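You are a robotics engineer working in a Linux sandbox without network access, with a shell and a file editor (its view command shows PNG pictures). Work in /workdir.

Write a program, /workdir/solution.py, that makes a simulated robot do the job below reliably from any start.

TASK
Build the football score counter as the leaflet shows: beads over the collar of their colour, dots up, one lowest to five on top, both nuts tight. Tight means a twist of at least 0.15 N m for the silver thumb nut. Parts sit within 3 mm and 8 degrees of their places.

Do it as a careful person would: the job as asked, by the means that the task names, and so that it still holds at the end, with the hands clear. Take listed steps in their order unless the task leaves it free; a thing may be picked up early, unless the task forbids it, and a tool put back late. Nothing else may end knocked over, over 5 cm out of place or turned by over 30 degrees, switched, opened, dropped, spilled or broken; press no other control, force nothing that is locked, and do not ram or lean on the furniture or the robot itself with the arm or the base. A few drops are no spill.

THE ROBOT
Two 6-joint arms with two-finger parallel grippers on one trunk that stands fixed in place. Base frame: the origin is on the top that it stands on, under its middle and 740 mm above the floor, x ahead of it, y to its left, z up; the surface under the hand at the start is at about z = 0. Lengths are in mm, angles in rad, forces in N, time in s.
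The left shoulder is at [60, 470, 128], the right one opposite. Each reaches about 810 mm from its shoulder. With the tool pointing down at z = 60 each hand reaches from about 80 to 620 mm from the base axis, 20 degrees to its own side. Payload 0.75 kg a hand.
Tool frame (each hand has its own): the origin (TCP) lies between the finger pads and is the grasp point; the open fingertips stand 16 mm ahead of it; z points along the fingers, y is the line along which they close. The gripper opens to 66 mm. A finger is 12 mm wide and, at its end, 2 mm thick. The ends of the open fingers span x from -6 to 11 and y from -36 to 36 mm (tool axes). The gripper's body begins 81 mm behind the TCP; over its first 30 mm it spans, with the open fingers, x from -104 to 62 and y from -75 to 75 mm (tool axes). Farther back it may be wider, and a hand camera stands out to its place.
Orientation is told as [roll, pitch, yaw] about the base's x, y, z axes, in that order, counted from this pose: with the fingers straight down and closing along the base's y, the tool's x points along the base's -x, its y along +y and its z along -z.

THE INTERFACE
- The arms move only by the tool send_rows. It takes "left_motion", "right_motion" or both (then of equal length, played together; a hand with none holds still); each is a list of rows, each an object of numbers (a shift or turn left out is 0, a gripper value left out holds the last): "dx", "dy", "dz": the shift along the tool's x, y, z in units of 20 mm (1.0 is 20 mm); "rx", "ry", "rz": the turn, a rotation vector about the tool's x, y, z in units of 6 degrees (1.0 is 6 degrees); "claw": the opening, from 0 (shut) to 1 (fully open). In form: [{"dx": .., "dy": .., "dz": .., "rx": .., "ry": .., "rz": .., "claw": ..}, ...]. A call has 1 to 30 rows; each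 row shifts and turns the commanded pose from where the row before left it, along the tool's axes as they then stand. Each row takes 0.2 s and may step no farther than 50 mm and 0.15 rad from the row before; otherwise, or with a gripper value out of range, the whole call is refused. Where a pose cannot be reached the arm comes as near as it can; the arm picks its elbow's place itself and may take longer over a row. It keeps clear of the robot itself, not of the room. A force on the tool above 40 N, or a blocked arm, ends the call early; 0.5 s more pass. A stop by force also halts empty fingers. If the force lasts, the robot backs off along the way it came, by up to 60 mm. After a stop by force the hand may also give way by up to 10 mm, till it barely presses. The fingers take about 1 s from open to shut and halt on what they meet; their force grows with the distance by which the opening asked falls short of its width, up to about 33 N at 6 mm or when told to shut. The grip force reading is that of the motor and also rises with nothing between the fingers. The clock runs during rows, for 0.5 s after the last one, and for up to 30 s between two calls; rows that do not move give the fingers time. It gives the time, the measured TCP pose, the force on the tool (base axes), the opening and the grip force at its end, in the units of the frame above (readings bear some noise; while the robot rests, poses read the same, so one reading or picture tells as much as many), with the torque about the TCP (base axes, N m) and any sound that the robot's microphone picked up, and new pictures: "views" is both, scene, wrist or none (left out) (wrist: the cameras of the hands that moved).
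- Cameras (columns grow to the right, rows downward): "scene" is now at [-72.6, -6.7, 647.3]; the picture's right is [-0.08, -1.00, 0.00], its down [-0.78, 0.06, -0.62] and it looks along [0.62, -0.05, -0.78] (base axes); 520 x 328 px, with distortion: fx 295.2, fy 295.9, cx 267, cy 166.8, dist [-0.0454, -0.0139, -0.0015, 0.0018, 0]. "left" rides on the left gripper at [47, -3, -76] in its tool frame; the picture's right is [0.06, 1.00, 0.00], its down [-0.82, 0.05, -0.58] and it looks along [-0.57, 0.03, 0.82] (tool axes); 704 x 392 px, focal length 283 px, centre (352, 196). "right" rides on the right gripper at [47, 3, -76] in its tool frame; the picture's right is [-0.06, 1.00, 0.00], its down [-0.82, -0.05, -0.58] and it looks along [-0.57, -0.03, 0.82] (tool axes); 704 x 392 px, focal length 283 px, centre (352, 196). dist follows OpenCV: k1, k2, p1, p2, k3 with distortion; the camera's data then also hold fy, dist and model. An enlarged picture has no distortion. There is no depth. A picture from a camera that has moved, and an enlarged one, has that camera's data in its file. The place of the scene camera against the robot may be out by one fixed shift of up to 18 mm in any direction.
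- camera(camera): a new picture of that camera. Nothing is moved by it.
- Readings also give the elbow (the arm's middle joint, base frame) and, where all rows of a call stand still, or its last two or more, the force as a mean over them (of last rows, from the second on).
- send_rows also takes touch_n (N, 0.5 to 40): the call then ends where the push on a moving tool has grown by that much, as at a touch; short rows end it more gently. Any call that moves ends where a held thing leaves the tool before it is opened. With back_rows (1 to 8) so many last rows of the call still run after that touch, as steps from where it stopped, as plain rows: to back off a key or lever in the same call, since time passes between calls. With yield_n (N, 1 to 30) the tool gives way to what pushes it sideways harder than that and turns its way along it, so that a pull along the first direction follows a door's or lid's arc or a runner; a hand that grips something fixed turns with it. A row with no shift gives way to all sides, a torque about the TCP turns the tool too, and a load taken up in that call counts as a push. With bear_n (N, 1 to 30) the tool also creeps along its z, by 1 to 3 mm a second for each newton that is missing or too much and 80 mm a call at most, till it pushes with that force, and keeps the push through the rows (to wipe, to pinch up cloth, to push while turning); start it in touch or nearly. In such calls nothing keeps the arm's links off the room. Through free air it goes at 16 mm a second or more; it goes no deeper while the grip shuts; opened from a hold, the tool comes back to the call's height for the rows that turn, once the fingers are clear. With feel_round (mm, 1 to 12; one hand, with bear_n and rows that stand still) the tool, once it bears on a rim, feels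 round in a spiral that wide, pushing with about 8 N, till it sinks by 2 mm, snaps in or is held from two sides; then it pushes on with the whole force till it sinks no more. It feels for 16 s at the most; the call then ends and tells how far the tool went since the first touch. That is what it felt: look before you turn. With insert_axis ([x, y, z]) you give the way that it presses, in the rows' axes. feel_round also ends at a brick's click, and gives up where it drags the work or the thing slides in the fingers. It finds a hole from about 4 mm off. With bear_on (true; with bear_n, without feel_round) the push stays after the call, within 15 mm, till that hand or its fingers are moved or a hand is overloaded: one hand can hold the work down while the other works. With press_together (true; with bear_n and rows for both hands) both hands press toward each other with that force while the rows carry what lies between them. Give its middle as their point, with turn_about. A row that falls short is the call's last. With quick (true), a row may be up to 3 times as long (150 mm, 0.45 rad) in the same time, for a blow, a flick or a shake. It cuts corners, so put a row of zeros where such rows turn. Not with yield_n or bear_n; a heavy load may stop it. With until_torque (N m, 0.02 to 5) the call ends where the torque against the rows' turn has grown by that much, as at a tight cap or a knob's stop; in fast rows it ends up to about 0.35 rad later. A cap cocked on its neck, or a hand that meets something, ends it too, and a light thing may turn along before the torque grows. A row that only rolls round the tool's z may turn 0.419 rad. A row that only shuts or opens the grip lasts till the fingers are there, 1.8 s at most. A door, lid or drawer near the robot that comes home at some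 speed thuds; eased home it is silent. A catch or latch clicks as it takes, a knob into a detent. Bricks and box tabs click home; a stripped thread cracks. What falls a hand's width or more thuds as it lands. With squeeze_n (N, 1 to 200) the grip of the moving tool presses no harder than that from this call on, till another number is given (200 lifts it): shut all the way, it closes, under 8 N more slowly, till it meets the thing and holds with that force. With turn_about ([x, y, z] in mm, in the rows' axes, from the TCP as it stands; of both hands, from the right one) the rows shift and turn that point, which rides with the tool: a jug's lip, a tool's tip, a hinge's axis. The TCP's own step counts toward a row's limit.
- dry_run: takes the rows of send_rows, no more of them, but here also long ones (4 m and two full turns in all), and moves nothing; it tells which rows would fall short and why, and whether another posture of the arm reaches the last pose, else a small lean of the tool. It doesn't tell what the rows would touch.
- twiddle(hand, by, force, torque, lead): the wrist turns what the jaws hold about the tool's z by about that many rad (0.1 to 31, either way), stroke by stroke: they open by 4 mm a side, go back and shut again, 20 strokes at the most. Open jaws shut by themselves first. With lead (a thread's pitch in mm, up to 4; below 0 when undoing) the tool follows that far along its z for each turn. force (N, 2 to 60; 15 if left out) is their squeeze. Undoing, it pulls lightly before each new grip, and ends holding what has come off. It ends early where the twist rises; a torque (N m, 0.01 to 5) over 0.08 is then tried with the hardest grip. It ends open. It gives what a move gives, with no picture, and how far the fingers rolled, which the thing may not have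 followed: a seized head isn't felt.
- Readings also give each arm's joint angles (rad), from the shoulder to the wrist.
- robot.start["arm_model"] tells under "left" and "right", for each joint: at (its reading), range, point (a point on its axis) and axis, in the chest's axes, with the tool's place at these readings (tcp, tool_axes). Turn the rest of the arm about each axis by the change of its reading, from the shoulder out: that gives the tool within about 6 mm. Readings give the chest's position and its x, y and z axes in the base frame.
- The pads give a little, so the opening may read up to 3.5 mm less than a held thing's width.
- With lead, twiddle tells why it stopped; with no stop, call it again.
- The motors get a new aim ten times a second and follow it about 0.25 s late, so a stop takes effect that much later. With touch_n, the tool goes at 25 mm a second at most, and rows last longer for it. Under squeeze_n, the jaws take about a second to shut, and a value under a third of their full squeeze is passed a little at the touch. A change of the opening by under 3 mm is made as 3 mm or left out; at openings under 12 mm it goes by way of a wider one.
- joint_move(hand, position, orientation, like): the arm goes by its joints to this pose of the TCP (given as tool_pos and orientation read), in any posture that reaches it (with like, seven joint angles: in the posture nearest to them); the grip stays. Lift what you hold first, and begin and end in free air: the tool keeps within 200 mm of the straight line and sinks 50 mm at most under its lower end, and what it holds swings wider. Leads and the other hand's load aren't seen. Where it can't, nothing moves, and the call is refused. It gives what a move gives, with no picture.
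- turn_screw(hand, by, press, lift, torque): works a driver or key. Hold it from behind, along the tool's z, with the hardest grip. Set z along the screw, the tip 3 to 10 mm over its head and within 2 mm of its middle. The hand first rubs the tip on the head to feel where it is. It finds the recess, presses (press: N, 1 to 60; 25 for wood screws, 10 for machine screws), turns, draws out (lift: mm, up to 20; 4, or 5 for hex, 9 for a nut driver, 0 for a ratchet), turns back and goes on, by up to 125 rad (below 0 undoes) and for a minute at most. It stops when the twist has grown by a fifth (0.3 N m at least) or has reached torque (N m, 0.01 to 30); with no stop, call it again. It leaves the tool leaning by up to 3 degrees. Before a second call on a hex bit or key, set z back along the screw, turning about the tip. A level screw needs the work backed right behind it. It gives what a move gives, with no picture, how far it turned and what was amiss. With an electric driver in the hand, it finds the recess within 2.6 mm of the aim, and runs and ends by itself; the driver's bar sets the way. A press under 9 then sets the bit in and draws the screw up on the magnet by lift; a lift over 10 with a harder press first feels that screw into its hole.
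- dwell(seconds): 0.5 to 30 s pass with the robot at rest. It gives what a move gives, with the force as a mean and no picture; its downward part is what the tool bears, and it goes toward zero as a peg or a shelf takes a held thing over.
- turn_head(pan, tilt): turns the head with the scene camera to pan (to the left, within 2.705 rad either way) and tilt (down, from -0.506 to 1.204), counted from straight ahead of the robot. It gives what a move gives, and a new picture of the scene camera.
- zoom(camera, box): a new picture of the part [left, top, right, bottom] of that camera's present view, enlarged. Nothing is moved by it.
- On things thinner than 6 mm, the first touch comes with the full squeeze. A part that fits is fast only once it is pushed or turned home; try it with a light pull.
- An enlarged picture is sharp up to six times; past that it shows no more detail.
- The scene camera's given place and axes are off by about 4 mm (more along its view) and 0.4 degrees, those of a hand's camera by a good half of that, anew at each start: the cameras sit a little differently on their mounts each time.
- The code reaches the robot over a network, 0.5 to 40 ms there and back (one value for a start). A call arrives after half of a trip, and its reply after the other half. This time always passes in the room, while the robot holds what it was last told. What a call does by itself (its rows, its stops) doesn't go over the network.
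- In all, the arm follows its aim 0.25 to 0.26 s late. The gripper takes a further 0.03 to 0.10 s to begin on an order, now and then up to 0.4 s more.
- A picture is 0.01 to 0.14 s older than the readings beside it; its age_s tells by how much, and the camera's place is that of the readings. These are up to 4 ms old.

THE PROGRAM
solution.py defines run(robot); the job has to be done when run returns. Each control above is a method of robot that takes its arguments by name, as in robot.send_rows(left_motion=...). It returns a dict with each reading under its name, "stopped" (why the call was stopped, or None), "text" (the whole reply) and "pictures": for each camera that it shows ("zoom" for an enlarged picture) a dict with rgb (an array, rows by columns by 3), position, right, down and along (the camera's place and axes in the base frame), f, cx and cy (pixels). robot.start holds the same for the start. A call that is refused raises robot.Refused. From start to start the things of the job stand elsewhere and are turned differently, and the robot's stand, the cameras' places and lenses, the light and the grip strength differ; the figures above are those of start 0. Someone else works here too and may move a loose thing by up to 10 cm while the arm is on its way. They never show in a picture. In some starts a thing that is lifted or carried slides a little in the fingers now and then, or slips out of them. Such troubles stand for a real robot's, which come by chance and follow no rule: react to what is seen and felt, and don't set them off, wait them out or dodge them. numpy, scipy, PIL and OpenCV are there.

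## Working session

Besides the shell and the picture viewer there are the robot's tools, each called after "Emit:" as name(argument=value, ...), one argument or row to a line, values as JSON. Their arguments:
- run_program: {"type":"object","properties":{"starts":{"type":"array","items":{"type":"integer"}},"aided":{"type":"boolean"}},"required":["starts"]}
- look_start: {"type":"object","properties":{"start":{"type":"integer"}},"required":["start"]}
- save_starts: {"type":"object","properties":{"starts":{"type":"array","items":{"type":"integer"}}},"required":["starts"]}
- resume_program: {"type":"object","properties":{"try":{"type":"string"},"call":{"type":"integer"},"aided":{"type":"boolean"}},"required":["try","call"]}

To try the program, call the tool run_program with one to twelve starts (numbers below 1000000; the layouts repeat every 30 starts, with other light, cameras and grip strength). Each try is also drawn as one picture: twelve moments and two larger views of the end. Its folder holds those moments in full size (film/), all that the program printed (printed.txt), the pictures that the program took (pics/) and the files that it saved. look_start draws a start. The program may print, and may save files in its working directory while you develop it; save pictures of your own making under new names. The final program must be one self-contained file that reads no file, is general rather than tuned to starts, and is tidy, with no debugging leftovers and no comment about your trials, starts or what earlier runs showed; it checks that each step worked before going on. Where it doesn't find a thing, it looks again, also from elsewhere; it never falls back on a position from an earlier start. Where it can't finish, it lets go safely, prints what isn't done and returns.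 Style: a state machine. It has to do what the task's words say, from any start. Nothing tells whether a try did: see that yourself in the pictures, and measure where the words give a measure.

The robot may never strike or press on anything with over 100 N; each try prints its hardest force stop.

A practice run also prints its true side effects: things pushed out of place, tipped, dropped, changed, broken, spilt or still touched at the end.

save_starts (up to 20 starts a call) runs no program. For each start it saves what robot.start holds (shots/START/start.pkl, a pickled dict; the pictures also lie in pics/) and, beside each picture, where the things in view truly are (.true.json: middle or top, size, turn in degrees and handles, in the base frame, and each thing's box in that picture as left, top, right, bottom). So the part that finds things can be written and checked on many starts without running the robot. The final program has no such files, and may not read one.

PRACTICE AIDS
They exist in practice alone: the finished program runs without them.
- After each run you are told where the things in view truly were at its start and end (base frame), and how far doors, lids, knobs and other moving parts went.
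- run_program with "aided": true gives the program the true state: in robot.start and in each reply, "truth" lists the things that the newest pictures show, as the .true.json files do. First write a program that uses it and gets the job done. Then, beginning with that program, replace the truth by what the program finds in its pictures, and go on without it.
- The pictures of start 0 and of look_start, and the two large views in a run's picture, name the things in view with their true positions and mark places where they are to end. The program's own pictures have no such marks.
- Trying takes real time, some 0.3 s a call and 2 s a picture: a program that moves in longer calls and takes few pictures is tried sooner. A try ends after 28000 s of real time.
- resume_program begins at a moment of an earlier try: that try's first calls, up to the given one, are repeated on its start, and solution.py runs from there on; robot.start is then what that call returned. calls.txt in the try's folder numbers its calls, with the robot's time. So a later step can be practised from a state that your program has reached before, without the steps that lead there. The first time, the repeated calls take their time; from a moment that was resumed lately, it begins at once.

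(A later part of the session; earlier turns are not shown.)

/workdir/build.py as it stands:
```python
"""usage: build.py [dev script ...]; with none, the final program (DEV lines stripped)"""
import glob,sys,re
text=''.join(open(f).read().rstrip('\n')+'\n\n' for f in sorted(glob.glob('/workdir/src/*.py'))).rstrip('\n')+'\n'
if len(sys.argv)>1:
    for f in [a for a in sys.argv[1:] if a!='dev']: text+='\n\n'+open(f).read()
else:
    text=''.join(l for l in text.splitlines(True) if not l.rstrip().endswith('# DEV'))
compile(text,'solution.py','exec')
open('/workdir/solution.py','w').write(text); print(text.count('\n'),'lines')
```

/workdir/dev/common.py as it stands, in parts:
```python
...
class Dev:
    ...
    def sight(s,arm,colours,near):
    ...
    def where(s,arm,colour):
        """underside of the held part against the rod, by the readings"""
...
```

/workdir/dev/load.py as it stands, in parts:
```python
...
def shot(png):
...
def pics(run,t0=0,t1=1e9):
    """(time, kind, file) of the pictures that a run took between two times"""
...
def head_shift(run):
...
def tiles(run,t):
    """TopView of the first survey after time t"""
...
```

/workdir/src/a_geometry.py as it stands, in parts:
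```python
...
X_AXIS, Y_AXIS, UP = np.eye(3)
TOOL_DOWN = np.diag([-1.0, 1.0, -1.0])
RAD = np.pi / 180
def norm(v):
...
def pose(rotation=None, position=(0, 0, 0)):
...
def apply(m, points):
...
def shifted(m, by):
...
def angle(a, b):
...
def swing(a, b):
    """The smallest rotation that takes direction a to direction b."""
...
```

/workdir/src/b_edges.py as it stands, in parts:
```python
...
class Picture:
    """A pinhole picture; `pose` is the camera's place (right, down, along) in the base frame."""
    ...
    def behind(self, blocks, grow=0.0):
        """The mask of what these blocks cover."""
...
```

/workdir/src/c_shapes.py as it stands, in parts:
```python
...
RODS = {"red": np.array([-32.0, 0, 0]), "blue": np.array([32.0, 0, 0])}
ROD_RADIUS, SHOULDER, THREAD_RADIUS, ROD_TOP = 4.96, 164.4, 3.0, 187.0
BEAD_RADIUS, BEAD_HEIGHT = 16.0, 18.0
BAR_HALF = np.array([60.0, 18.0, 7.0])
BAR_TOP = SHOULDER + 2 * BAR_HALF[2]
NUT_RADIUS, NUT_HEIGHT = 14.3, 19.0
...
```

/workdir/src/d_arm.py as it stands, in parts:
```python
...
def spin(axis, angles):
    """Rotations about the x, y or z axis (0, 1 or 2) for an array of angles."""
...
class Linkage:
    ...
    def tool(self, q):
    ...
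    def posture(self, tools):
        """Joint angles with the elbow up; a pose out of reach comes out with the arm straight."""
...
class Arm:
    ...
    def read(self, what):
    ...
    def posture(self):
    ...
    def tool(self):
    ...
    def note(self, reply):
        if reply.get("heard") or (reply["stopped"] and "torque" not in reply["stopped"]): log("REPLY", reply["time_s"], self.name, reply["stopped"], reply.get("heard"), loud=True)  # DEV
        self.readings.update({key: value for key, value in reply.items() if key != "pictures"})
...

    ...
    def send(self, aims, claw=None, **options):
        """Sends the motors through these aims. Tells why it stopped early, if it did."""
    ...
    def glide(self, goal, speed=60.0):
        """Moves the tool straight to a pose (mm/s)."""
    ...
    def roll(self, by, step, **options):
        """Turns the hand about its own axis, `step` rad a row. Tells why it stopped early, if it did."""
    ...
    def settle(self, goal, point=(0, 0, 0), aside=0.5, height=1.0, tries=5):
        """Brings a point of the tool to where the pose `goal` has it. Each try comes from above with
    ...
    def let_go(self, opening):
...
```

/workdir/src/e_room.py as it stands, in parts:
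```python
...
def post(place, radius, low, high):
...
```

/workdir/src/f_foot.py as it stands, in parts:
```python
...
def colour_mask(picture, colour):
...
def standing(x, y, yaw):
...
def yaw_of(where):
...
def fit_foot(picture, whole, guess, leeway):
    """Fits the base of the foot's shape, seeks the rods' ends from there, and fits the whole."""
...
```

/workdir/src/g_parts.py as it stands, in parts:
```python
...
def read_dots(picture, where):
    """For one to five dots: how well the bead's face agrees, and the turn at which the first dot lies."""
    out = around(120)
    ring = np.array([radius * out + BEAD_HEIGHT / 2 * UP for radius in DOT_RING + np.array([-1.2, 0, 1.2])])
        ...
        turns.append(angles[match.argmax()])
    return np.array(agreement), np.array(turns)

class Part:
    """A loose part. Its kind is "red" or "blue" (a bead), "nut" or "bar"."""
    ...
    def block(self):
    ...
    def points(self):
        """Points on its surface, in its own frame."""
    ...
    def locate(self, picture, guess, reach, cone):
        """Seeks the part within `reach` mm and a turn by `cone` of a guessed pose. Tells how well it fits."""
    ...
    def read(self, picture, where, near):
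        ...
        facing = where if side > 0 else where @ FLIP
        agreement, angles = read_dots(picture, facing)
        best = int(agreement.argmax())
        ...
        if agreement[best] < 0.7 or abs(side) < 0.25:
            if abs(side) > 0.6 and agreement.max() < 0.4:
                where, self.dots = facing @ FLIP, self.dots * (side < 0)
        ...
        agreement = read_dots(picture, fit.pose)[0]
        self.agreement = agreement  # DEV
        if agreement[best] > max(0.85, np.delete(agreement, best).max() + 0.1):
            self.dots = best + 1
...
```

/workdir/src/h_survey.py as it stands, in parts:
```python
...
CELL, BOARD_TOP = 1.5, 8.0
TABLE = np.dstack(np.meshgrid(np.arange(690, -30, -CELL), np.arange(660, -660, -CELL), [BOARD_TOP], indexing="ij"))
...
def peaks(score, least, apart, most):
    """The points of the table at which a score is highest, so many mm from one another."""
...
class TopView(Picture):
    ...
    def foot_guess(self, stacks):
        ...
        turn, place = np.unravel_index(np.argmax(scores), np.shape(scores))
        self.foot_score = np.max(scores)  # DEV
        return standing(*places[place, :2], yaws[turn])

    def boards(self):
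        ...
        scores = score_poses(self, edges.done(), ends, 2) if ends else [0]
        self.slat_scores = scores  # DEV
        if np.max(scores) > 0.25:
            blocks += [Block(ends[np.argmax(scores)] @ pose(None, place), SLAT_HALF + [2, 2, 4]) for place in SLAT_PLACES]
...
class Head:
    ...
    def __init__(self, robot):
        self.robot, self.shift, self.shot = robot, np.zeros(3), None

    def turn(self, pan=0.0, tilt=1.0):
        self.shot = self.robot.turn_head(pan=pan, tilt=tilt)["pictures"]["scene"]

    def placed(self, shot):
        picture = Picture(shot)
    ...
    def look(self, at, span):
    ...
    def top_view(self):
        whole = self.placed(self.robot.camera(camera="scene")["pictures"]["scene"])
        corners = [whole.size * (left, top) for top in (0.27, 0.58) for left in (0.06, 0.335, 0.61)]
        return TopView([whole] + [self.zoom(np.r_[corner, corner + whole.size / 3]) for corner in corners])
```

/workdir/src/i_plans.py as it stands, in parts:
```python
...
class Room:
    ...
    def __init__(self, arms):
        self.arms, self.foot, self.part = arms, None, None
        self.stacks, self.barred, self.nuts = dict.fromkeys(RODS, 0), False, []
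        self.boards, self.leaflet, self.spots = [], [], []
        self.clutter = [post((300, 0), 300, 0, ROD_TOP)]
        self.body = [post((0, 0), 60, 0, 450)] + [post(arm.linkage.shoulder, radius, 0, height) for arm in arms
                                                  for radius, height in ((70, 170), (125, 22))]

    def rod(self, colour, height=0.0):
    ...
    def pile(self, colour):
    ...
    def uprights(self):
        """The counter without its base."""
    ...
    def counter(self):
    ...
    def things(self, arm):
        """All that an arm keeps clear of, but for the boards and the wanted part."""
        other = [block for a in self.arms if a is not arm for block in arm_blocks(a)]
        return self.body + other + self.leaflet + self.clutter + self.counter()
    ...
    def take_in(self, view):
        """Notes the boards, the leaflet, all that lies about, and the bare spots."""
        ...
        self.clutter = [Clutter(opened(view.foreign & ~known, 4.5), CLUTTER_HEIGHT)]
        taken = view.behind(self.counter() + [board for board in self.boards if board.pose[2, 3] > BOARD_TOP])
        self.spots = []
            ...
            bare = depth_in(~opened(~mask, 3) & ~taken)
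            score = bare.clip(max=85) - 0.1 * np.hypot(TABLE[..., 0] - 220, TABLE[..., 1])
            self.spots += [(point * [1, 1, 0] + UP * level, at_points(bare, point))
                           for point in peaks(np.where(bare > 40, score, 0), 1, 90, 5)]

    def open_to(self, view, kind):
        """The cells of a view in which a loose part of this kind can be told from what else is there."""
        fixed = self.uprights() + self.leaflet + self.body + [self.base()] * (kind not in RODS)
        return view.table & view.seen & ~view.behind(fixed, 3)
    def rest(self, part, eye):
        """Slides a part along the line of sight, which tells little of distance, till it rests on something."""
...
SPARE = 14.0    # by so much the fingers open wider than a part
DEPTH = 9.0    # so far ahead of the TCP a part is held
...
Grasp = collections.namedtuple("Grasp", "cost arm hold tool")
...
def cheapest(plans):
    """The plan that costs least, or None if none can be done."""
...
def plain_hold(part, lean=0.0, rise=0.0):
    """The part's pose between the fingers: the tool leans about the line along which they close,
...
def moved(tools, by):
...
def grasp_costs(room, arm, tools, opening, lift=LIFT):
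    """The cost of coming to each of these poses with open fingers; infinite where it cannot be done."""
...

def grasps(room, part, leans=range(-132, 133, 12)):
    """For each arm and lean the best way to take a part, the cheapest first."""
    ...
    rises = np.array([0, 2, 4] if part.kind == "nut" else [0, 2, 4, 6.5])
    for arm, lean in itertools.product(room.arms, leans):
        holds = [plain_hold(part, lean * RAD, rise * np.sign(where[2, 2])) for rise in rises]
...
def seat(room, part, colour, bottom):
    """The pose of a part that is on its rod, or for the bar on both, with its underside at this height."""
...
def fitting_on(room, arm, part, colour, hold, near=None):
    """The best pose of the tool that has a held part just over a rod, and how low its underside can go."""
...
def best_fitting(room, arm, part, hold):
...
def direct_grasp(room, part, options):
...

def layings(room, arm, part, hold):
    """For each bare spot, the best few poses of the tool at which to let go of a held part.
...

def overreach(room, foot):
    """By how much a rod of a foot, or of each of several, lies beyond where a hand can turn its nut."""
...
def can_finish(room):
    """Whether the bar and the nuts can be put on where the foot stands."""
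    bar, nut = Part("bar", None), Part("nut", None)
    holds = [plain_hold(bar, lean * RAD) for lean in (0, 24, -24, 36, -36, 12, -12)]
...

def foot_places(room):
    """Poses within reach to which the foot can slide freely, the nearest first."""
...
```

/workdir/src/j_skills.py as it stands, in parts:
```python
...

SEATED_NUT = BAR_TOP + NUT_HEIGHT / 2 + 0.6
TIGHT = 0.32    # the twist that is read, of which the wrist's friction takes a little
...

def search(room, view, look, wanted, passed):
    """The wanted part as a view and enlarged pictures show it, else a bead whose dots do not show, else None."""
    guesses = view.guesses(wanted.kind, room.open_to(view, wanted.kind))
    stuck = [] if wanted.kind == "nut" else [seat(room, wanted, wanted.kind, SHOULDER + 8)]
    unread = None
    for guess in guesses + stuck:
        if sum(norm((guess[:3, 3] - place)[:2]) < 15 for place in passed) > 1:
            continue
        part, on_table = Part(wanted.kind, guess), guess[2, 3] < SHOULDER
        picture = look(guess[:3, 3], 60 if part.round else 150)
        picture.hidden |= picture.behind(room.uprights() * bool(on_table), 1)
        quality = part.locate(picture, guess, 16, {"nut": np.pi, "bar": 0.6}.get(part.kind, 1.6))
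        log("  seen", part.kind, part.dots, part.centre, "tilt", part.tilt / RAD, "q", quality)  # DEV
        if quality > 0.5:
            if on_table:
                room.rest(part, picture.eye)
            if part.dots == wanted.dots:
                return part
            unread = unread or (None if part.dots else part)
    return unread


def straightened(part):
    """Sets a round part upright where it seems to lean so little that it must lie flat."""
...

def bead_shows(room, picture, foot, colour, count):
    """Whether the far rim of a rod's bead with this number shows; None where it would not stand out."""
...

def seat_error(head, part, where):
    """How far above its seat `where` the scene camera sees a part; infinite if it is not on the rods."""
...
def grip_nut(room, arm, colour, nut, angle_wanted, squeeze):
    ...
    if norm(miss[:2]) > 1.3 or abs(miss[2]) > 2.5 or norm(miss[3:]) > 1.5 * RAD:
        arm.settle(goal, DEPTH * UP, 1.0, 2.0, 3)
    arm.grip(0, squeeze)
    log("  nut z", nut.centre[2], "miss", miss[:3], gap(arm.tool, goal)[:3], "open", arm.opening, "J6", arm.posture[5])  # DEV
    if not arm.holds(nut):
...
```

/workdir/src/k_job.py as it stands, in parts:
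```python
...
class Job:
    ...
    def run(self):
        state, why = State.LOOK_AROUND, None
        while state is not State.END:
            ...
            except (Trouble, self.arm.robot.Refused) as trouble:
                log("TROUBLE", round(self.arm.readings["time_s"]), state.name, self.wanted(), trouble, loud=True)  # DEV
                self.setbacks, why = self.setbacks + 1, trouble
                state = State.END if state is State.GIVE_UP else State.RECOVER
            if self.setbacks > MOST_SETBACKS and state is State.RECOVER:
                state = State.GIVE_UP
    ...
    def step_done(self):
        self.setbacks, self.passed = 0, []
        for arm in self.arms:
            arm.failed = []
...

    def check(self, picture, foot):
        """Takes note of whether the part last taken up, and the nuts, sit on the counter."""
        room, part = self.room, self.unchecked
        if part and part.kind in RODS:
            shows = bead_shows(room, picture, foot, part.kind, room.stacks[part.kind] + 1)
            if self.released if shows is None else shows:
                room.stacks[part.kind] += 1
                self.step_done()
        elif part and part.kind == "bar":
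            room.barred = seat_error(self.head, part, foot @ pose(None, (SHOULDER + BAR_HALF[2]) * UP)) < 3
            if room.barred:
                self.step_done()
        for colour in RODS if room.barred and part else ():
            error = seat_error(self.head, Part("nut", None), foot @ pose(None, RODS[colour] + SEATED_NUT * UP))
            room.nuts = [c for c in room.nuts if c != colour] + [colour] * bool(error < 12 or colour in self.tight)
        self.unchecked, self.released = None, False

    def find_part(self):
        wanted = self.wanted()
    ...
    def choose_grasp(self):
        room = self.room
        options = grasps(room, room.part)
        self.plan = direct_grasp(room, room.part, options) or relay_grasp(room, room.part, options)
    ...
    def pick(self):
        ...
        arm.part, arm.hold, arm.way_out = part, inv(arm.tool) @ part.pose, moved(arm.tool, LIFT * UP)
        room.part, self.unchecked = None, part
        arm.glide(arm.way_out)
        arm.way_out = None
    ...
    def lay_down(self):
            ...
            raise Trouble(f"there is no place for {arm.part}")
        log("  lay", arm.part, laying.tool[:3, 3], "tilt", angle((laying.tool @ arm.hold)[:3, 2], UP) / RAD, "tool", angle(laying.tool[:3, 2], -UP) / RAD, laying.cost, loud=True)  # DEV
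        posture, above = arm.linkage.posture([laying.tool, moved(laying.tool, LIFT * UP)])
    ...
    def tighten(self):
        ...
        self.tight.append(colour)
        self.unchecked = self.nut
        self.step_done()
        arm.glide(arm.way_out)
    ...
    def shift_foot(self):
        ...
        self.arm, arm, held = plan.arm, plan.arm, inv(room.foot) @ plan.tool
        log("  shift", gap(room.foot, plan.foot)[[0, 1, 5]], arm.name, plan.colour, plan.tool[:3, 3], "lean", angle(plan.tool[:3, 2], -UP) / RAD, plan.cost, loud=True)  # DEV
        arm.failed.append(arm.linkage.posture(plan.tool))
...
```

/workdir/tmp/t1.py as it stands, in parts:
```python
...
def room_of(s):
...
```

View /workdir/tmp/m.png

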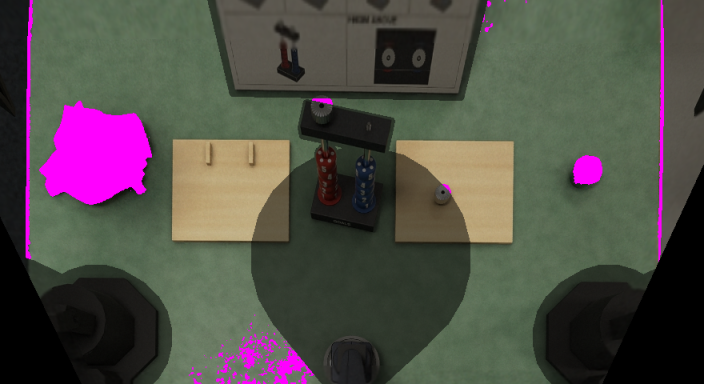

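```bash
cd /workdir && grep -h "  rim" runs/027_*/log.txt | awk '{printf "%s%s:%s/%s ",$2,$3,$5,$4}'; echo; grep -h "seat the" runs/027_*/log.txt; grep -h "down 1[76]" runs/027_start4/log.txt | tail -2; grep -h "^  over" runs/027_*/log.txt | tr -d '\n' | sed 's/  over//g'; echo; grep -h twists runs/027_start4/log.txt; cat src/b_edges.py | sed -n '1,110p'
```

```text
red1:11/11 blue1:4/5 red2:32/32 blue2:31/33 red3:33/33 blue3:17/33 red4:31/36 blue4:23/36 red5:28/35 blue5:23/34 red1:2/2 blue1:2/2 red2:29/29 blue2:32/32 red3:34/34 blue3:33/33 red4:31/35 blue4:32/34 red5:31/34 blue5:31/35 
  seat the end bar height 1.82 aside 0.47 tilt 0.69 q 0.63
  seat the end bar height 2.28 aside 0.86 tilt 0.37 q 0.70
  down 176.00 [-0.15  0.79  1.9 ] [7.9, -20.0, 5.1]
  down 163.40 [-0.15  0.74  2.12] [9.1, -21.8, 5.0]
 [0.04 0.  ] [ 0.09 -1.22] [-0.63  0.24] [-0.28 -0.84] [-0.24  0.1 ] [-0.44 -0.53] [-0.4  -0.28] [-1.74  0.12] [-0.26 -0.25] [-0.2   0.38] [ 1.   -0.05] [-1.1   0.36] [ 0.13 -0.88] [ 0.49 -1.02] [-0.35  1.07] [ 0.34 -1.11] [-0.54  0.01] [-0.21  0.66] [-0.96  0.71] [-1.27 -0.9 ] [-0.84 -0.07] [-0.4  -1.44] [-0.69  0.34] [ 0.21 -0.89] [-0.43 -0.11] [-0.46 -0.61]
  twists [0.12 0.15 0.12 0.16 0.18 0.2  0.21 0.19 0.21 0.19 0.22 0.19 0.25 0.24 0.23 0.3  0.25 0.23 0.27 0.23 0.27 0.3 ] F [2.7, 2.7, 13.8]

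# ---------------------------------------------------------------- pictures and edge fitting

# The change of Lab colour that an edge shows from inside to outside; zeros stand for any change.
ANY, RED, BLUE, LIGHTER, DARKER = range(5)
EDGE_COLOUR = np.array([[0, 0, 0], [0, -1.6, 0], [0, -0.4, 1.5], [1, 0, 0], [-1, 0, 0]], np.float32)
CHROMA_WEIGHT = np.array([1, 1.7, 1.7], np.float32)


def shot_pose(shot):
    axes = np.stack([shot["right"], shot["down"], shot["along"]], 1)
    return pose(Rotation.from_matrix(axes).as_matrix(), shot["position"])


class Picture:
    """A pinhole picture; `pose` is the camera's place (right, down, along) in the base frame."""

    def __init__(self, shot):
        rgb = np.ascontiguousarray(shot["rgb"])
        self.f, self.centre = float(shot["f"]), np.array([shot["cx"], shot["cy"]], float) - 0.5
        if shot.get("dist") is not None:
            lens = np.array([[self.f, 0, self.centre[0]], [0, shot["fy"], self.centre[1]], [0, 0, 1]])
            plain = lens.copy()
            plain[1, 1] = self.f
            rgb = cv2.undistort(rgb, lens, np.asarray(shot["dist"], float), None, plain)
        self.rgb = rgb
        self.lab = cv2.cvtColor(rgb.astype(np.float32) / 255, cv2.COLOR_RGB2Lab)
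        self.size = np.array(rgb.shape[1::-1])
        self.pose = shot_pose(shot)
        self.hidden = np.zeros(rgb.shape[:2], bool)
        self._grain = {}

    def pixels(self, points):
        """Pixels of points given in the camera's frame."""
        return self.f * points[..., :2] / np.maximum(points[..., 2:], 1.0) + self.centre

    @property
    def eye(self):
        return self.pose[:3, 3]

    def project(self, points):
        return self.pixels(apply(inv(self.pose), points))

    def ray(self, pixel):
        flat = (np.asarray(pixel, float) - self.centre) / self.f
        return unit(np.concatenate([flat, np.ones(flat.shape[:-1] + (1,))], -1)) @ self.pose[:3, :3].T

    def at_height(self, pixel, z):
        ray = self.ray(pixel)
        return self.eye + ray * (z - self.eye[2]) / np.minimum(ray[..., 2:], -1e-3)

    def shows(self, pixels, margin=2):
        inside = np.all((pixels >= margin) & (pixels <= self.size - 1 - margin), -1)
        index = np.clip(np.rint(pixels), 0, self.size - 1).astype(int)
        return inside & ~self.hidden[index[..., 1], index[..., 0]]

    def hull(self, points, grow=0.0):
        """The mask of the hull of these points (base frame), grown by so many mm."""
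        mask = np.zeros(self.hidden.shape, np.uint8)
        seen = apply(inv(self.pose), points)
        seen = seen[seen[:, 2] > 5]
        if len(seen) > 2:
            corners = cv2.convexHull(np.rint(np.clip(self.pixels(seen), -2e4, 2e4)).astype(np.int32))
            cv2.fillConvexPoly(mask, corners, 1)
            cv2.polylines(mask, [corners], True, 1, int(np.clip(2 * grow * self.f / seen[:, 2].max(), 1, 200)))
        return mask > 0

    def behind(self, blocks, grow=0.0):
        """The mask of what these blocks cover."""
        return functools.reduce(np.logical_or, [self.hull(block.corners(), grow) for block in blocks], self.hidden & False)

    def grain(self, blur):
        """Two channels that hold strength and doubled direction of the edges, smoothed by `blur`."""
        if "sharp" not in self._grain:
            smooth = cv2.GaussianBlur(self.lab * CHROMA_WEIGHT, (0, 0), 1.0)
            dx, dy = (cv2.Sobel(smooth, cv2.CV_32F, k, 1 - k, scale=0.125) for k in (1, 0))
            xx, yy, xy = (dx * dx).sum(2), (dy * dy).sum(2), (dx * dy).sum(2)
            self._grain["sharp"] = np.dstack([xx - yy, 2 * xy]) / (xx + yy + 2.0 ** 2)[..., None]
        if blur not in self._grain:
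            free = self._grain["sharp"] * ~self.hidden[..., None]
            self._grain[blur] = cv2.GaussianBlur(free, (0, 0), blur) * np.float32(np.hypot(1, blur / 1.6))
        return self._grain[blur]

    def sample(self, pixels, image=None):
        """Colours at a 2-d array of pixels."""
        return cv2.remap(self.lab if image is None else image, pixels.astype(np.float32), None,
                         cv2.INTER_LINEAR, borderMode=cv2.BORDER_REPLICATE)


class Edges:
    """Points on the edges of a shape, with tangents, outward directions, kinds and group names."""

    def __init__(self):
        self.parts = []

    def add(self, points, tangents, outward, kind, group, keep=None):
        rows = np.concatenate(np.broadcast_arrays(points, tangents, outward), 1)
        rows = rows if keep is None else rows[keep]
        self.parts.append((rows, kind, group))

    def circle(self, centre, radius, count, kind, group, keep=None):
        """A level circle; keep(outward, points) picks the part that is in sight."""
        out = around(count)
        points = np.asarray(centre) + radius * out
        self.add(points, np.cross(UP, out), out, kind, group, None if keep is None else keep(out, points))

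    def line(self, a, b, outward, count, kind, group):
        share = (np.arange(count)[:, None] + 0.5) / count
        self.add(a + (b - a) * share, unit(b - a), outward, kind, group)
```

```bash
cd /workdir && python - <<'EOF'
p='src/j_skills.py'; s=open(p).read()
old=s[s.index("def bead_shows"):s.index("def seat_error")]
new='''def next_bead_shows(room, picture, foot, colour):
    """Whether a rod carries one bead more than is known; None where that bead would not stand out."""
    seen = copy.copy(room)
    seen.foot = foot
    bead = post(seen.rod(colour), BEAD_RADIUS - 1.5, seen.pile(colour), seen.pile(colour) + BEAD_HEIGHT - 1)
    nearest = min(RODS, key=lambda c: norm(seen.rod(c) - picture.eye))
    blocks = [block for block in seen.uprights() if nearest != colour or block.half[0] == ROD_RADIUS
              or norm((block.pose[:3, 3] - seen.rod(colour))[:2]) < 1]
    shown = colour_mask(picture, colour)[picture.behind([bead]) & ~picture.behind(blocks, 1.0)]
    log("  rim", colour, room.stacks[colour] + 1, len(shown), shown.mean() if len(shown) else None)  # DEV
    return bool(shown.mean() > 0.3) if len(shown) > 25 else None


'''
open(p,'w').write(s.replace(old,new))
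EOF
cat > tmp/a2.py <<'EOF'
exec(open('/workdir/tmp/t1.py').read().split("\nif __name__=='__main__':\n  for s")[0])
import re
out=[]
def log(*a,**k): out.append('%s%d:%d/%.2f'%(a[1][0],a[2],a[3],a[4] or 0))
for run,s,foot in (('027_start0',0,standing(311,10,-104*RAD)),('027_start4',4,standing(255,-45,-99*RAD))):
    room=room_of(s); L=open('/workdir/runs/%s/log.txt'%run).read().split('\n'); pos,neg=[],[]
    for i,l in enumerate(L):
        if l.startswith('  rim'):
            t=float(L[i-2].split()[0]); c=l.split()[1]
            P=pics(run,t); k=next(i for i,p in enumerate(P) if p[1]=='camera' and 'scene' in p[2])
            pic=Picture(shot(P[k+7][2])); pic.pose=shifted(pic.pose,head_shift(run))
            foot=fit_foot(pic,room.foot_shape,foot,[12,12,1.5,.01,.01,.1]).pose; room.foot=standing(*foot[:2,3],yaw_of(foot))
            next_bead_shows(room,pic,foot,c); pos.append(out.pop()); room.stacks[c]+=1
            for c in RODS: next_bead_shows(room,pic,foot,c); neg.append(out.pop())
            foot=room.foot
    print(*pos); print(*neg)
EOF
python tmp/a2.py
```

```text
r1:73/0.89 b1:50/0.56 r2:224/0.95 b2:222/0.74 r3:246/0.92 b3:229/0.55 r4:270/0.68 b4:273/0.53 r5:277/0.69 b5:284/0.60
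r2:236/0.00 b1:50/0.00 r2:228/0.00 b2:229/0.00 r3:234/0.00 b2:231/0.00 r3:240/0.00 b3:233/0.00 r4:271/0.00 b3:229/0.00 r4:271/0.00 b4:255/0.00 r5:287/0.00 b4:249/0.00 r5:278/0.00 b5:290/0.00 r6:326/0.00 b5:287/0.00 r6:310/0.00 b6:314/0.00
r1:20/1.00 b1:27/1.00 r2:185/0.99 b2:191/0.95 r3:201/1.00 b3:210/0.93 r4:227/0.67 b4:225/0.85 r5:250/0.77 b5:249/0.76
r2:186/0.00 b1:28/0.00 r2:189/0.00 b2:195/0.00 r3:198/0.00 b2:194/0.00 r3:216/0.00 b3:208/0.00 r4:218/0.00 b3:207/0.00 r4:221/0.00 b4:223/0.00 r5:239/0.00 b4:224/0.00 r5:236/0.00 b5:250/0.00 r6:268/0.00 b5:250/0.00 r6:279/0.00 b6:266/0.00
```

```bash
cd /workdir && cat > tmp/ed.py <<'EOF'
def sub(p,old,new,n=1):
    p='/workdir/src/'+p; s=open(p).read(); assert s.count(old)>=1,(p,old); assert n!=1 or s.count(old)==1,('many',p,old)
    open(p,'w').write(s.replace(old,new))
def between(p,a,b,new):
    p='/workdir/src/'+p; s=open(p).read(); i=s.index(a); j=s.index(b,i+1) if b else len(s)
    open(p,'w').write(s[:i]+new+s[j:])
EOF
python - <<'EOF'
exec(open('/workdir/tmp/ed.py').read())
# 1 bare face only if wholly shown
sub('g_parts.py','''    """For one to five dots: how well the bead's face agrees, and the turn at which the first dot lies."""''',
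 '''    """For one to five dots: how well the bead's face agrees, and the turn at which the first dot lies.
    Also tells whether the whole face is in sight."""''')
sub('g_parts.py','return np.array(agreement), np.array(turns)','return np.array(agreement), np.array(turns), shown.all()')
sub('g_parts.py','agreement, angles = read_dots(picture, facing)','agreement, angles, whole = read_dots(picture, facing)')
sub('g_parts.py','if abs(side) > 0.6 and agreement.max() < 0.4:','if whole and abs(side) > 0.6 and agreement.max() < 0.4:')
sub('g_parts.py',"        self.agreement = agreement  # DEV\n","")
# 2,3 room
sub('i_plans.py','''        self.arms, self.foot, self.part = arms, None, None
''','''        self.arms, self.in_way, self.foot, self.part = arms, arms, None, None
''')
sub('i_plans.py','''        self.body = [post((0, 0), 60, 0, 450)] + [post(arm.linkage.shoulder, radius, 0, height) for arm in arms
                                                  for radius, height in ((70, 170), (125, 22))]
''','''        self.mounts = [post((0, 0), 60, 0, 100)] + [post(arm.linkage.shoulder, radius, 0, height) for arm in arms
                                                    for radius, height in ((70, 170), (125, 22))]
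        self.body = self.mounts + [post((0, 0), 60, 100, 450)]

    def later(self):
        """The room as a later step finds it, with the idle arm out of the way."""
        room = copy.copy(self)
        room.in_way = []
        return room
''')
sub('i_plans.py','for a in self.arms if a is not arm for block','for a in self.in_way if a is not arm for block')
sub('i_plans.py','fixed = self.uprights() + self.leaflet + self.body +','fixed = self.uprights() + self.leaflet + self.mounts +')
sub('i_plans.py','board.pose[2, 3] > BOARD_TOP','board.pose[2, 3] >= BOARD_TOP')
sub('i_plans.py','''score = bare.clip(max=85) - 0.1 * np.hypot(TABLE[..., 0] - 220, TABLE[..., 1])''','''score = bare.clip(max=55) - 0.08 * np.hypot(TABLE[..., 0] - 280, TABLE[..., 1])''')
sub('i_plans.py','peaks(np.where(bare > 40, score, 0), 1, 90, 5)','peaks(np.where(bare > 36, score, 0), 1, 75, 7)')
sub('i_plans.py','def grasps(room, part, leans=range(-132, 133, 12)):','def grasps(room, part, arms, leans=range(-132, 133, 12)):')
sub('i_plans.py','itertools.product(room.arms, leans):','itertools.product(arms, leans):')
between('i_plans.py','def layings','def overreach','''def able_arms(room, kind):
    """The arms that can put a part of this kind on, if they hold it well."""
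    part = Part(kind, None, 1)
    holds = [plain_hold(part, lean * RAD) for lean in (0, 24, -24, 36, -36, 12, -12)]
    return [arm for arm in room.arms if any(best_fitting(room.later(), arm, part, hold) for hold in holds)]


def layings(room, arm, part, hold):
    """For each bare spot, the best few poses of the tool at which to let go of a held part.
    Upright is best; a nut also stands aslant, and round parts lie on their sides."""
    turns = np.array([pose(spin(2, yaw * RAD) @ spin(1, pitch * RAD) @ TOOL_DOWN)
                      for yaw in range(0, 360, 20) for pitch in range(-56, 57, 8)])
    held = turns @ hold
    tilts = np.arccos(held[:, 2, 2].clip(-1, 1)) / RAD
    costs = np.select([tilts < 24, (np.abs(tilts - 48) < 12) & (part.kind == "nut"), np.abs(tilts - 91) < 17],
                      [0.7 * tilts, 45, 70 + np.abs(tilts - 88)], 200 + tilts)
    keep = costs < costs.min() + 60
    turns, held, tilts, costs = turns[keep], held[keep], tilts[keep], costs[keep]
    below = (part.points() @ np.swapaxes(held[:, :3, :3], 1, 2))[..., 2].min(1)
    found = []
    for spot, bare in room.spots:
        if bare > part.half[0] + 14:
            tools = moved(turns, spot - held[:, :3, 3] + UP * (1.5 - below[:, None]))
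            total = costs + grasp_costs(room, arm, tools, part.width + SPARE) + 0.2 * max(55 - bare, 0)
            for _ in range(1 if part.round and tilts[total.argmin()] < 24 else 3):
                k = total.argmin()
                found.append(Grasp(total[k], arm, hold, tools[k]))
                total[np.linalg.norm(tools[:, :3, 0] - tools[k, :3, 0], axis=1) < 0.9] = np.inf
    return sorted((laying for laying in found if np.isfinite(laying.cost)), key=lambda laying: laying.cost)


def relay_grasp(room, part, options):
    """The best of these grasps for laying the part down anew, or None."""
    able, best = able_arms(room, part.kind), None
    for grasp in sorted((g._replace(cost=g.cost + 50 * (g.arm not in able)) for g in options), key=lambda g: g.cost):
        if best and grasp.cost > best.cost:
            break
        for laying in layings(room, grasp.arm, part, grasp.hold)[:1]:
            best = cheapest([best, grasp._replace(cost=grasp.cost + laying.cost)])
    return best


def best_laying(room, arm):
    """Where to lay down the held part, so that an arm that is able to put it on can best take it; or None."""
    able, best = able_arms(room, arm.part.kind) or room.arms, None
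    for laying in layings(room, arm, arm.part, arm.hold)[:24]:
        if best and laying.cost + 20 > best.cost:
            break
        lying = Part(arm.part.kind, laying.tool @ arm.hold, 1)
        if lying.tilt < 24 * RAD:
            flat = swing(lying.pose[:3, 2], UP) @ lying.pose[:3, :3]
            lying.pose = pose(flat, lying.centre)
            lying.pose[2, 3] = apply(laying.tool @ arm.hold, lying.points())[:, 2].min() - 1.5 + lying.half[2]
        options = grasps(room.later(), lying, able, range(-72, 73, 12))
        onward = direct_grasp(room.later(), lying, options)
        far = 0.2 * min(norm(lying.centre - a.linkage.shoulder) for a in able)
        cost = onward.cost if onward else 60 + options[0].cost if options else 60 + far
        best = cheapest([best, laying._replace(cost=laying.cost + cost)])
    return best


''')
between('i_plans.py','    bar, nut = Part("bar", None), Part("nut", None)','def foot_places','''    nut = Part("nut", None)
    return bool(room.barred or able_arms(room, "bar")) and all(
        cheapest(fitting_on(room.later(), arm, nut, colour, plain_hold(nut)) for arm in room.arms)
        for colour in RODS if colour not in room.nuts)


''')
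sub('k_job.py','options = grasps(room, room.part)','options = grasps(room, room.part, self.arms)')
# 4 search
between('j_skills.py','def search','def straightened','''def search(room, view, look, wanted, passed):
    """The wanted part as a view and enlarged pictures show it, else a bead whose dots do not show, else None."""
    guesses = view.guesses(wanted.kind, room.open_to(view, wanted.kind))
    stuck = [] if wanted.kind == "nut" else [seat(room, wanted, wanted.kind, SHOULDER + 8)]
    likely = []
    for guess in guesses + stuck:
        if sum(norm((guess[:3, 3] - place)[:2]) < 15 for place in passed) > 1:
            continue
        part, on_table = Part(wanted.kind, guess), guess[2, 3] < SHOULDER
        picture = look(guess[:3, 3], 60 if part.round else 150)
        picture.hidden |= picture.behind(room.uprights() * bool(on_table), 1)
        quality = part.locate(picture, guess, 16, {"nut": np.pi, "bar": 0.6}.get(part.kind, 1.6))
        log("  seen", part.kind, part.dots, part.centre, "tilt", part.tilt / RAD, "q", quality)  # DEV
        if quality > 0.5 and part.dots in (0, wanted.dots):
            if on_table:
                room.rest(part, picture.eye)
            if part.dots or (quality > 0.6 and not wanted.dots):
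                return part
            likely.append((quality, part))
    return max(likely, key=lambda found: found[0], default=(0, None))[1]


''')
# 7
sub('j_skills.py','''        arm.settle(goal, DEPTH * UP, 1.0, 2.0, 3)
''','''        arm.settle(goal, DEPTH * UP, 1.0, 2.0, 3)
        arm.synced = False
''')
sub('j_skills.py','shown.mean() > 0.3) if len(shown) > 25','shown.mean() > 0.25) if len(shown) > 15')
sub('j_skills.py','SEATED_NUT = BAR_TOP + NUT_HEIGHT / 2 + 0.6','SEATED_BAR, SEATED_NUT = BAR_TOP - BAR_HALF[2] + 0.6, BAR_TOP + NUT_HEIGHT / 2 + 0.6')
between('k_job.py','    def check(','    def find_part','''    def check(self, picture, foot):
        """Takes note of whether the part last taken up sits on the counter."""
        room, kind = self.room, self.unchecked and self.unchecked.kind
        if kind in RODS:
            shows = next_bead_shows(room, picture, foot, kind)
            if self.released if shows is None else shows:
                room.stacks[kind] += 1
                self.step_done()
        elif kind == "bar":
            room.barred = seat_error(self.head, self.unchecked, foot @ pose(None, SEATED_BAR * UP)) < 4
            if room.barred:
                self.step_done()
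        elif kind == "nut":
            seats = {colour: foot @ pose(None, RODS[colour] + SEATED_NUT * UP) for colour in RODS}
            room.nuts = [c for c in RODS if c in self.tight or seat_error(self.head, Part("nut", None), seats[c]) < 12]

''')
sub('k_job.py','''        self.setbacks, self.passed = 0, []
''','''        self.setbacks, self.passed, self.unchecked = 0, [], None
''')
sub('k_job.py','''        room.part, self.unchecked = None, part
''','''        room.part, self.unchecked, self.released = None, part, False
''')
sub('k_job.py','''        self.unchecked = self.nut
''','')
sub('k_job.py','state, why = State.LOOK_AROUND, None','state, why = State.LOOK_AROUND, "it does not get on"')
sub('k_job.py','and state is State.RECOVER:','and state in (State.RECOVER, State.FIND_PART, State.SHIFT_FOOT):')
sub('h_survey.py','''        self.robot, self.shift, self.shot = robot, np.zeros(3), None

    def turn(self, pan=0.0, tilt=1.0):
        self.shot = self.robot.turn_head(pan=pan, tilt=tilt)["pictures"]["scene"]
''','''        self.robot, self.shift, self.shot = robot, np.zeros(3), None

    def turn(self, pan, tilt=1.0):
        self.shot = self.robot.turn_head(pan=pan, tilt=tilt)["pictures"]["scene"]
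''')
sub('h_survey.py','''        whole = self.placed(self.robot.camera(camera="scene")["pictures"]["scene"])
''','''        whole = self.placed(self.shot)
''')
EOF
grep -n "top_view\|head.turn" src/*.py; python - <<'EOF'
exec(open('/workdir/dev/load.py').read())
P=pics('027_start0',5,200)
for t,k,f in P:
    if 'scene' in f: d=shot(f); print(t,k,d['position'],d['along'],d['age_s'])
EOF
```

```text
src/h_survey.py:190:    def top_view(self):
src/k_job.py:65:        self.head.turn((0, 0.25, -0.25)[self.misses % 3])
src/k_job.py:66:        self.view = self.head.top_view()
src/k_job.py:96:        self.room.foot, self.view = standing(*foot[:2, 3], yaw_of(foot)), self.head.top_view()
9.1 turn_head [-79.8  -0.  638.7] [ 0.54 -0.   -0.84] 0.043
9.1 camera [-79.8  -0.  638.7] [ 0.54 -0.   -0.84] 0.039
10.1 camera [-79.9  -0.  638.7] [ 0.54 -0.   -0.84] 0.032
73.8 turn_head [-79.9  -0.  638.7] [ 0.54 -0.   -0.84] 0.042
73.8 camera [-79.9  -0.  638.7] [ 0.54 -0.   -0.84] 0.029
107.6 turn_head [-79.9  -0.  638.7] [ 0.54 -0.   -0.84] 0.042
107.6 camera [-79.9  -0.  638.7] [ 0.54 -0.   -0.84] 0.039
147.0 turn_head [-79.9  -0.  638.7] [ 0.54 -0.   -0.84] 0.026
147.0 camera [-79.9  -0.  638.7] [ 0.54 -0.   -0.84] 0.046
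192.4 turn_head [-79.9  -0.  638.7] [ 0.54 -0.   -0.84] 0.038
192.4 camera [-79.9  -0.  638.7] [ 0.54 -0.   -0.84] 0.045
```

```bash
cd /workdir && python - <<'EOF'
exec(open('/workdir/tmp/ed.py').read())
between('h_survey.py','        self.robot, self.shift, self.shot = robot','    def placed','''        self.robot, self.shift, self.pan, self.shot = robot, np.zeros(3), None, None

    def turn(self, pan):
        if pan != self.pan:
            self.robot.turn_head(pan=pan, tilt=1.0)
        self.pan = pan

''')
sub('h_survey.py','''        whole = self.placed(self.shot)
''','''        self.shot = self.robot.camera(camera="scene")["pictures"]["scene"]
        whole = self.placed(self.shot)
''')
sub('k_job.py','self.head.turn((0, 0.25, -0.25)[self.misses % 3])','self.head.turn((0.0, 0.25, -0.25)[self.misses % 3])')
sub('h_survey.py',"        self.foot_score = np.max(scores)  # DEV\n","")
sub('h_survey.py',"        self.slat_scores = scores  # DEV\n","")
sub('k_job.py','''angle(laying.tool[:3, 2], -UP) / RAD, laying.cost, loud=True)''','''angle(laying.tool[:3, 2], -UP) / RAD, laying.cost)''')
sub('k_job.py','''angle(plan.tool[:3, 2], -UP) / RAD, plan.cost, loud=True)''','''angle(plan.tool[:3, 2], -UP) / RAD, plan.cost)''')
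sub('k_job.py','self.wanted(), trouble, loud=True)','self.wanted(), trouble)')
sub('d_arm.py','reply.get("heard"), loud=True)','reply.get("heard"))')
EOF
cat > dev/post.py <<'EOF'
def run(robot):
    import time
    job = Job(robot); job.run()
    log("CPU", time.process_time(), "T", job.arm.readings["time_s"])
    for colour in list(job.tight):
        try:
            job.tight = [c for c in RODS if c != colour]; job.room.nuts = list(RODS)
            job.reach_nut(); arm = job.arm
            grip_nut(job.room, arm, colour, job.nut, 0.8, 200)
            arm.send(arm.linkage.posture([moved(arm.aim, -share * 8 * UP) for share in (0.25, 0.5, 0.75, 1)]))
            tw = []
            for _ in range(22):
                arm.roll(-0.024, 0.012); tw.append(float(arm.read("torque")[2]))
            log("UNDO", colour, np.array(tw))
            arm.synced = False; arm.let_go(44); arm.glide(moved(arm.tool, 25 * UP)); park(job.room, arm)
        except Trouble as t:
            log("UNDO failed", t)
EOF
cat > tmp/t3.py <<'EOF'
exec(open('/workdir/tmp/t1.py').read().split("\nif __name__=='__main__':\n  for s")[0])
room=room_of(4); room.foot=standing(257,-47,-102*RAD); room.stacks=dict(red=5,blue=5); room.barred=True; room.nuts=['blue']
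v=tiles('027_start4',732); room.part=Part('nut',pose(None,[403,89,9.5])); room.take_in(v)
print([(s[:3].round(),round(b)) for s,b in room.spots])
for k in range(3):
    t0=time.time(); op=grasps(room,room.part,room.arms); g=direct_grasp(room,room.part,op); print('direct',g and g.arm.name)
    if g: break
    g=relay_grasp(room,room.part,op); print(g.arm.name,g.cost,g.hold[:3,2],time.time()-t0)
    a=g.arm; a.part,a.hold,room.part=room.part,g.hold,None; l=best_laying(room,a); print((l.tool@l.hold)[:3,3],l.cost,angle((l.tool@l.hold)[:3,2],UP)/RAD,time.time()-t0)
    room.part=Part('nut',pose(None,(l.tool@l.hold)[:3,3]-1.5*UP)); a.part=None
EOF
python tmp/t3.py
```

```text
[(array([165.,  12.,   0.]), 55), (array([150., -62.,   0.]), 56), (array([118.,  72.,   0.]), 56), (array([ 130., -135.,    0.]), 56), (array([422., 159.,   0.]), 55), (array([118., 148.,   0.]), 56), (array([ 76., -82.,   0.]), 56), (array([255., 124.,   8.]), 56), (array([ 280., -183.,    8.]), 56), (array([254., 200.,   8.]), 58), (array([ 324., -244.,    8.]), 57), (array([ 244., -249.,    8.]), 57), (array([ 288., -310.,    8.]), 42)]
direct None
right 18.71108214549708 [-0.41  0.   -0.91] 7.689493894577026
[ 324.  -244.5   19. ] 21.13498928562763 0.0 11.153070449829102
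direct right
```

```bash
cd /workdir && python build.py dev/post.py && (nohup sh -c 'for i in $(seq 1 200); do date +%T; top -b -n 1 | sed -n "1p;3p;4p;8,10p"; sleep 120; done' > tmp/top.log 2>&1 &) ; free -g | head -2
```

```text
2383 lines
               total        used        free      shared  buff/cache   available
Mem:               3           0           3           0           0           3
```

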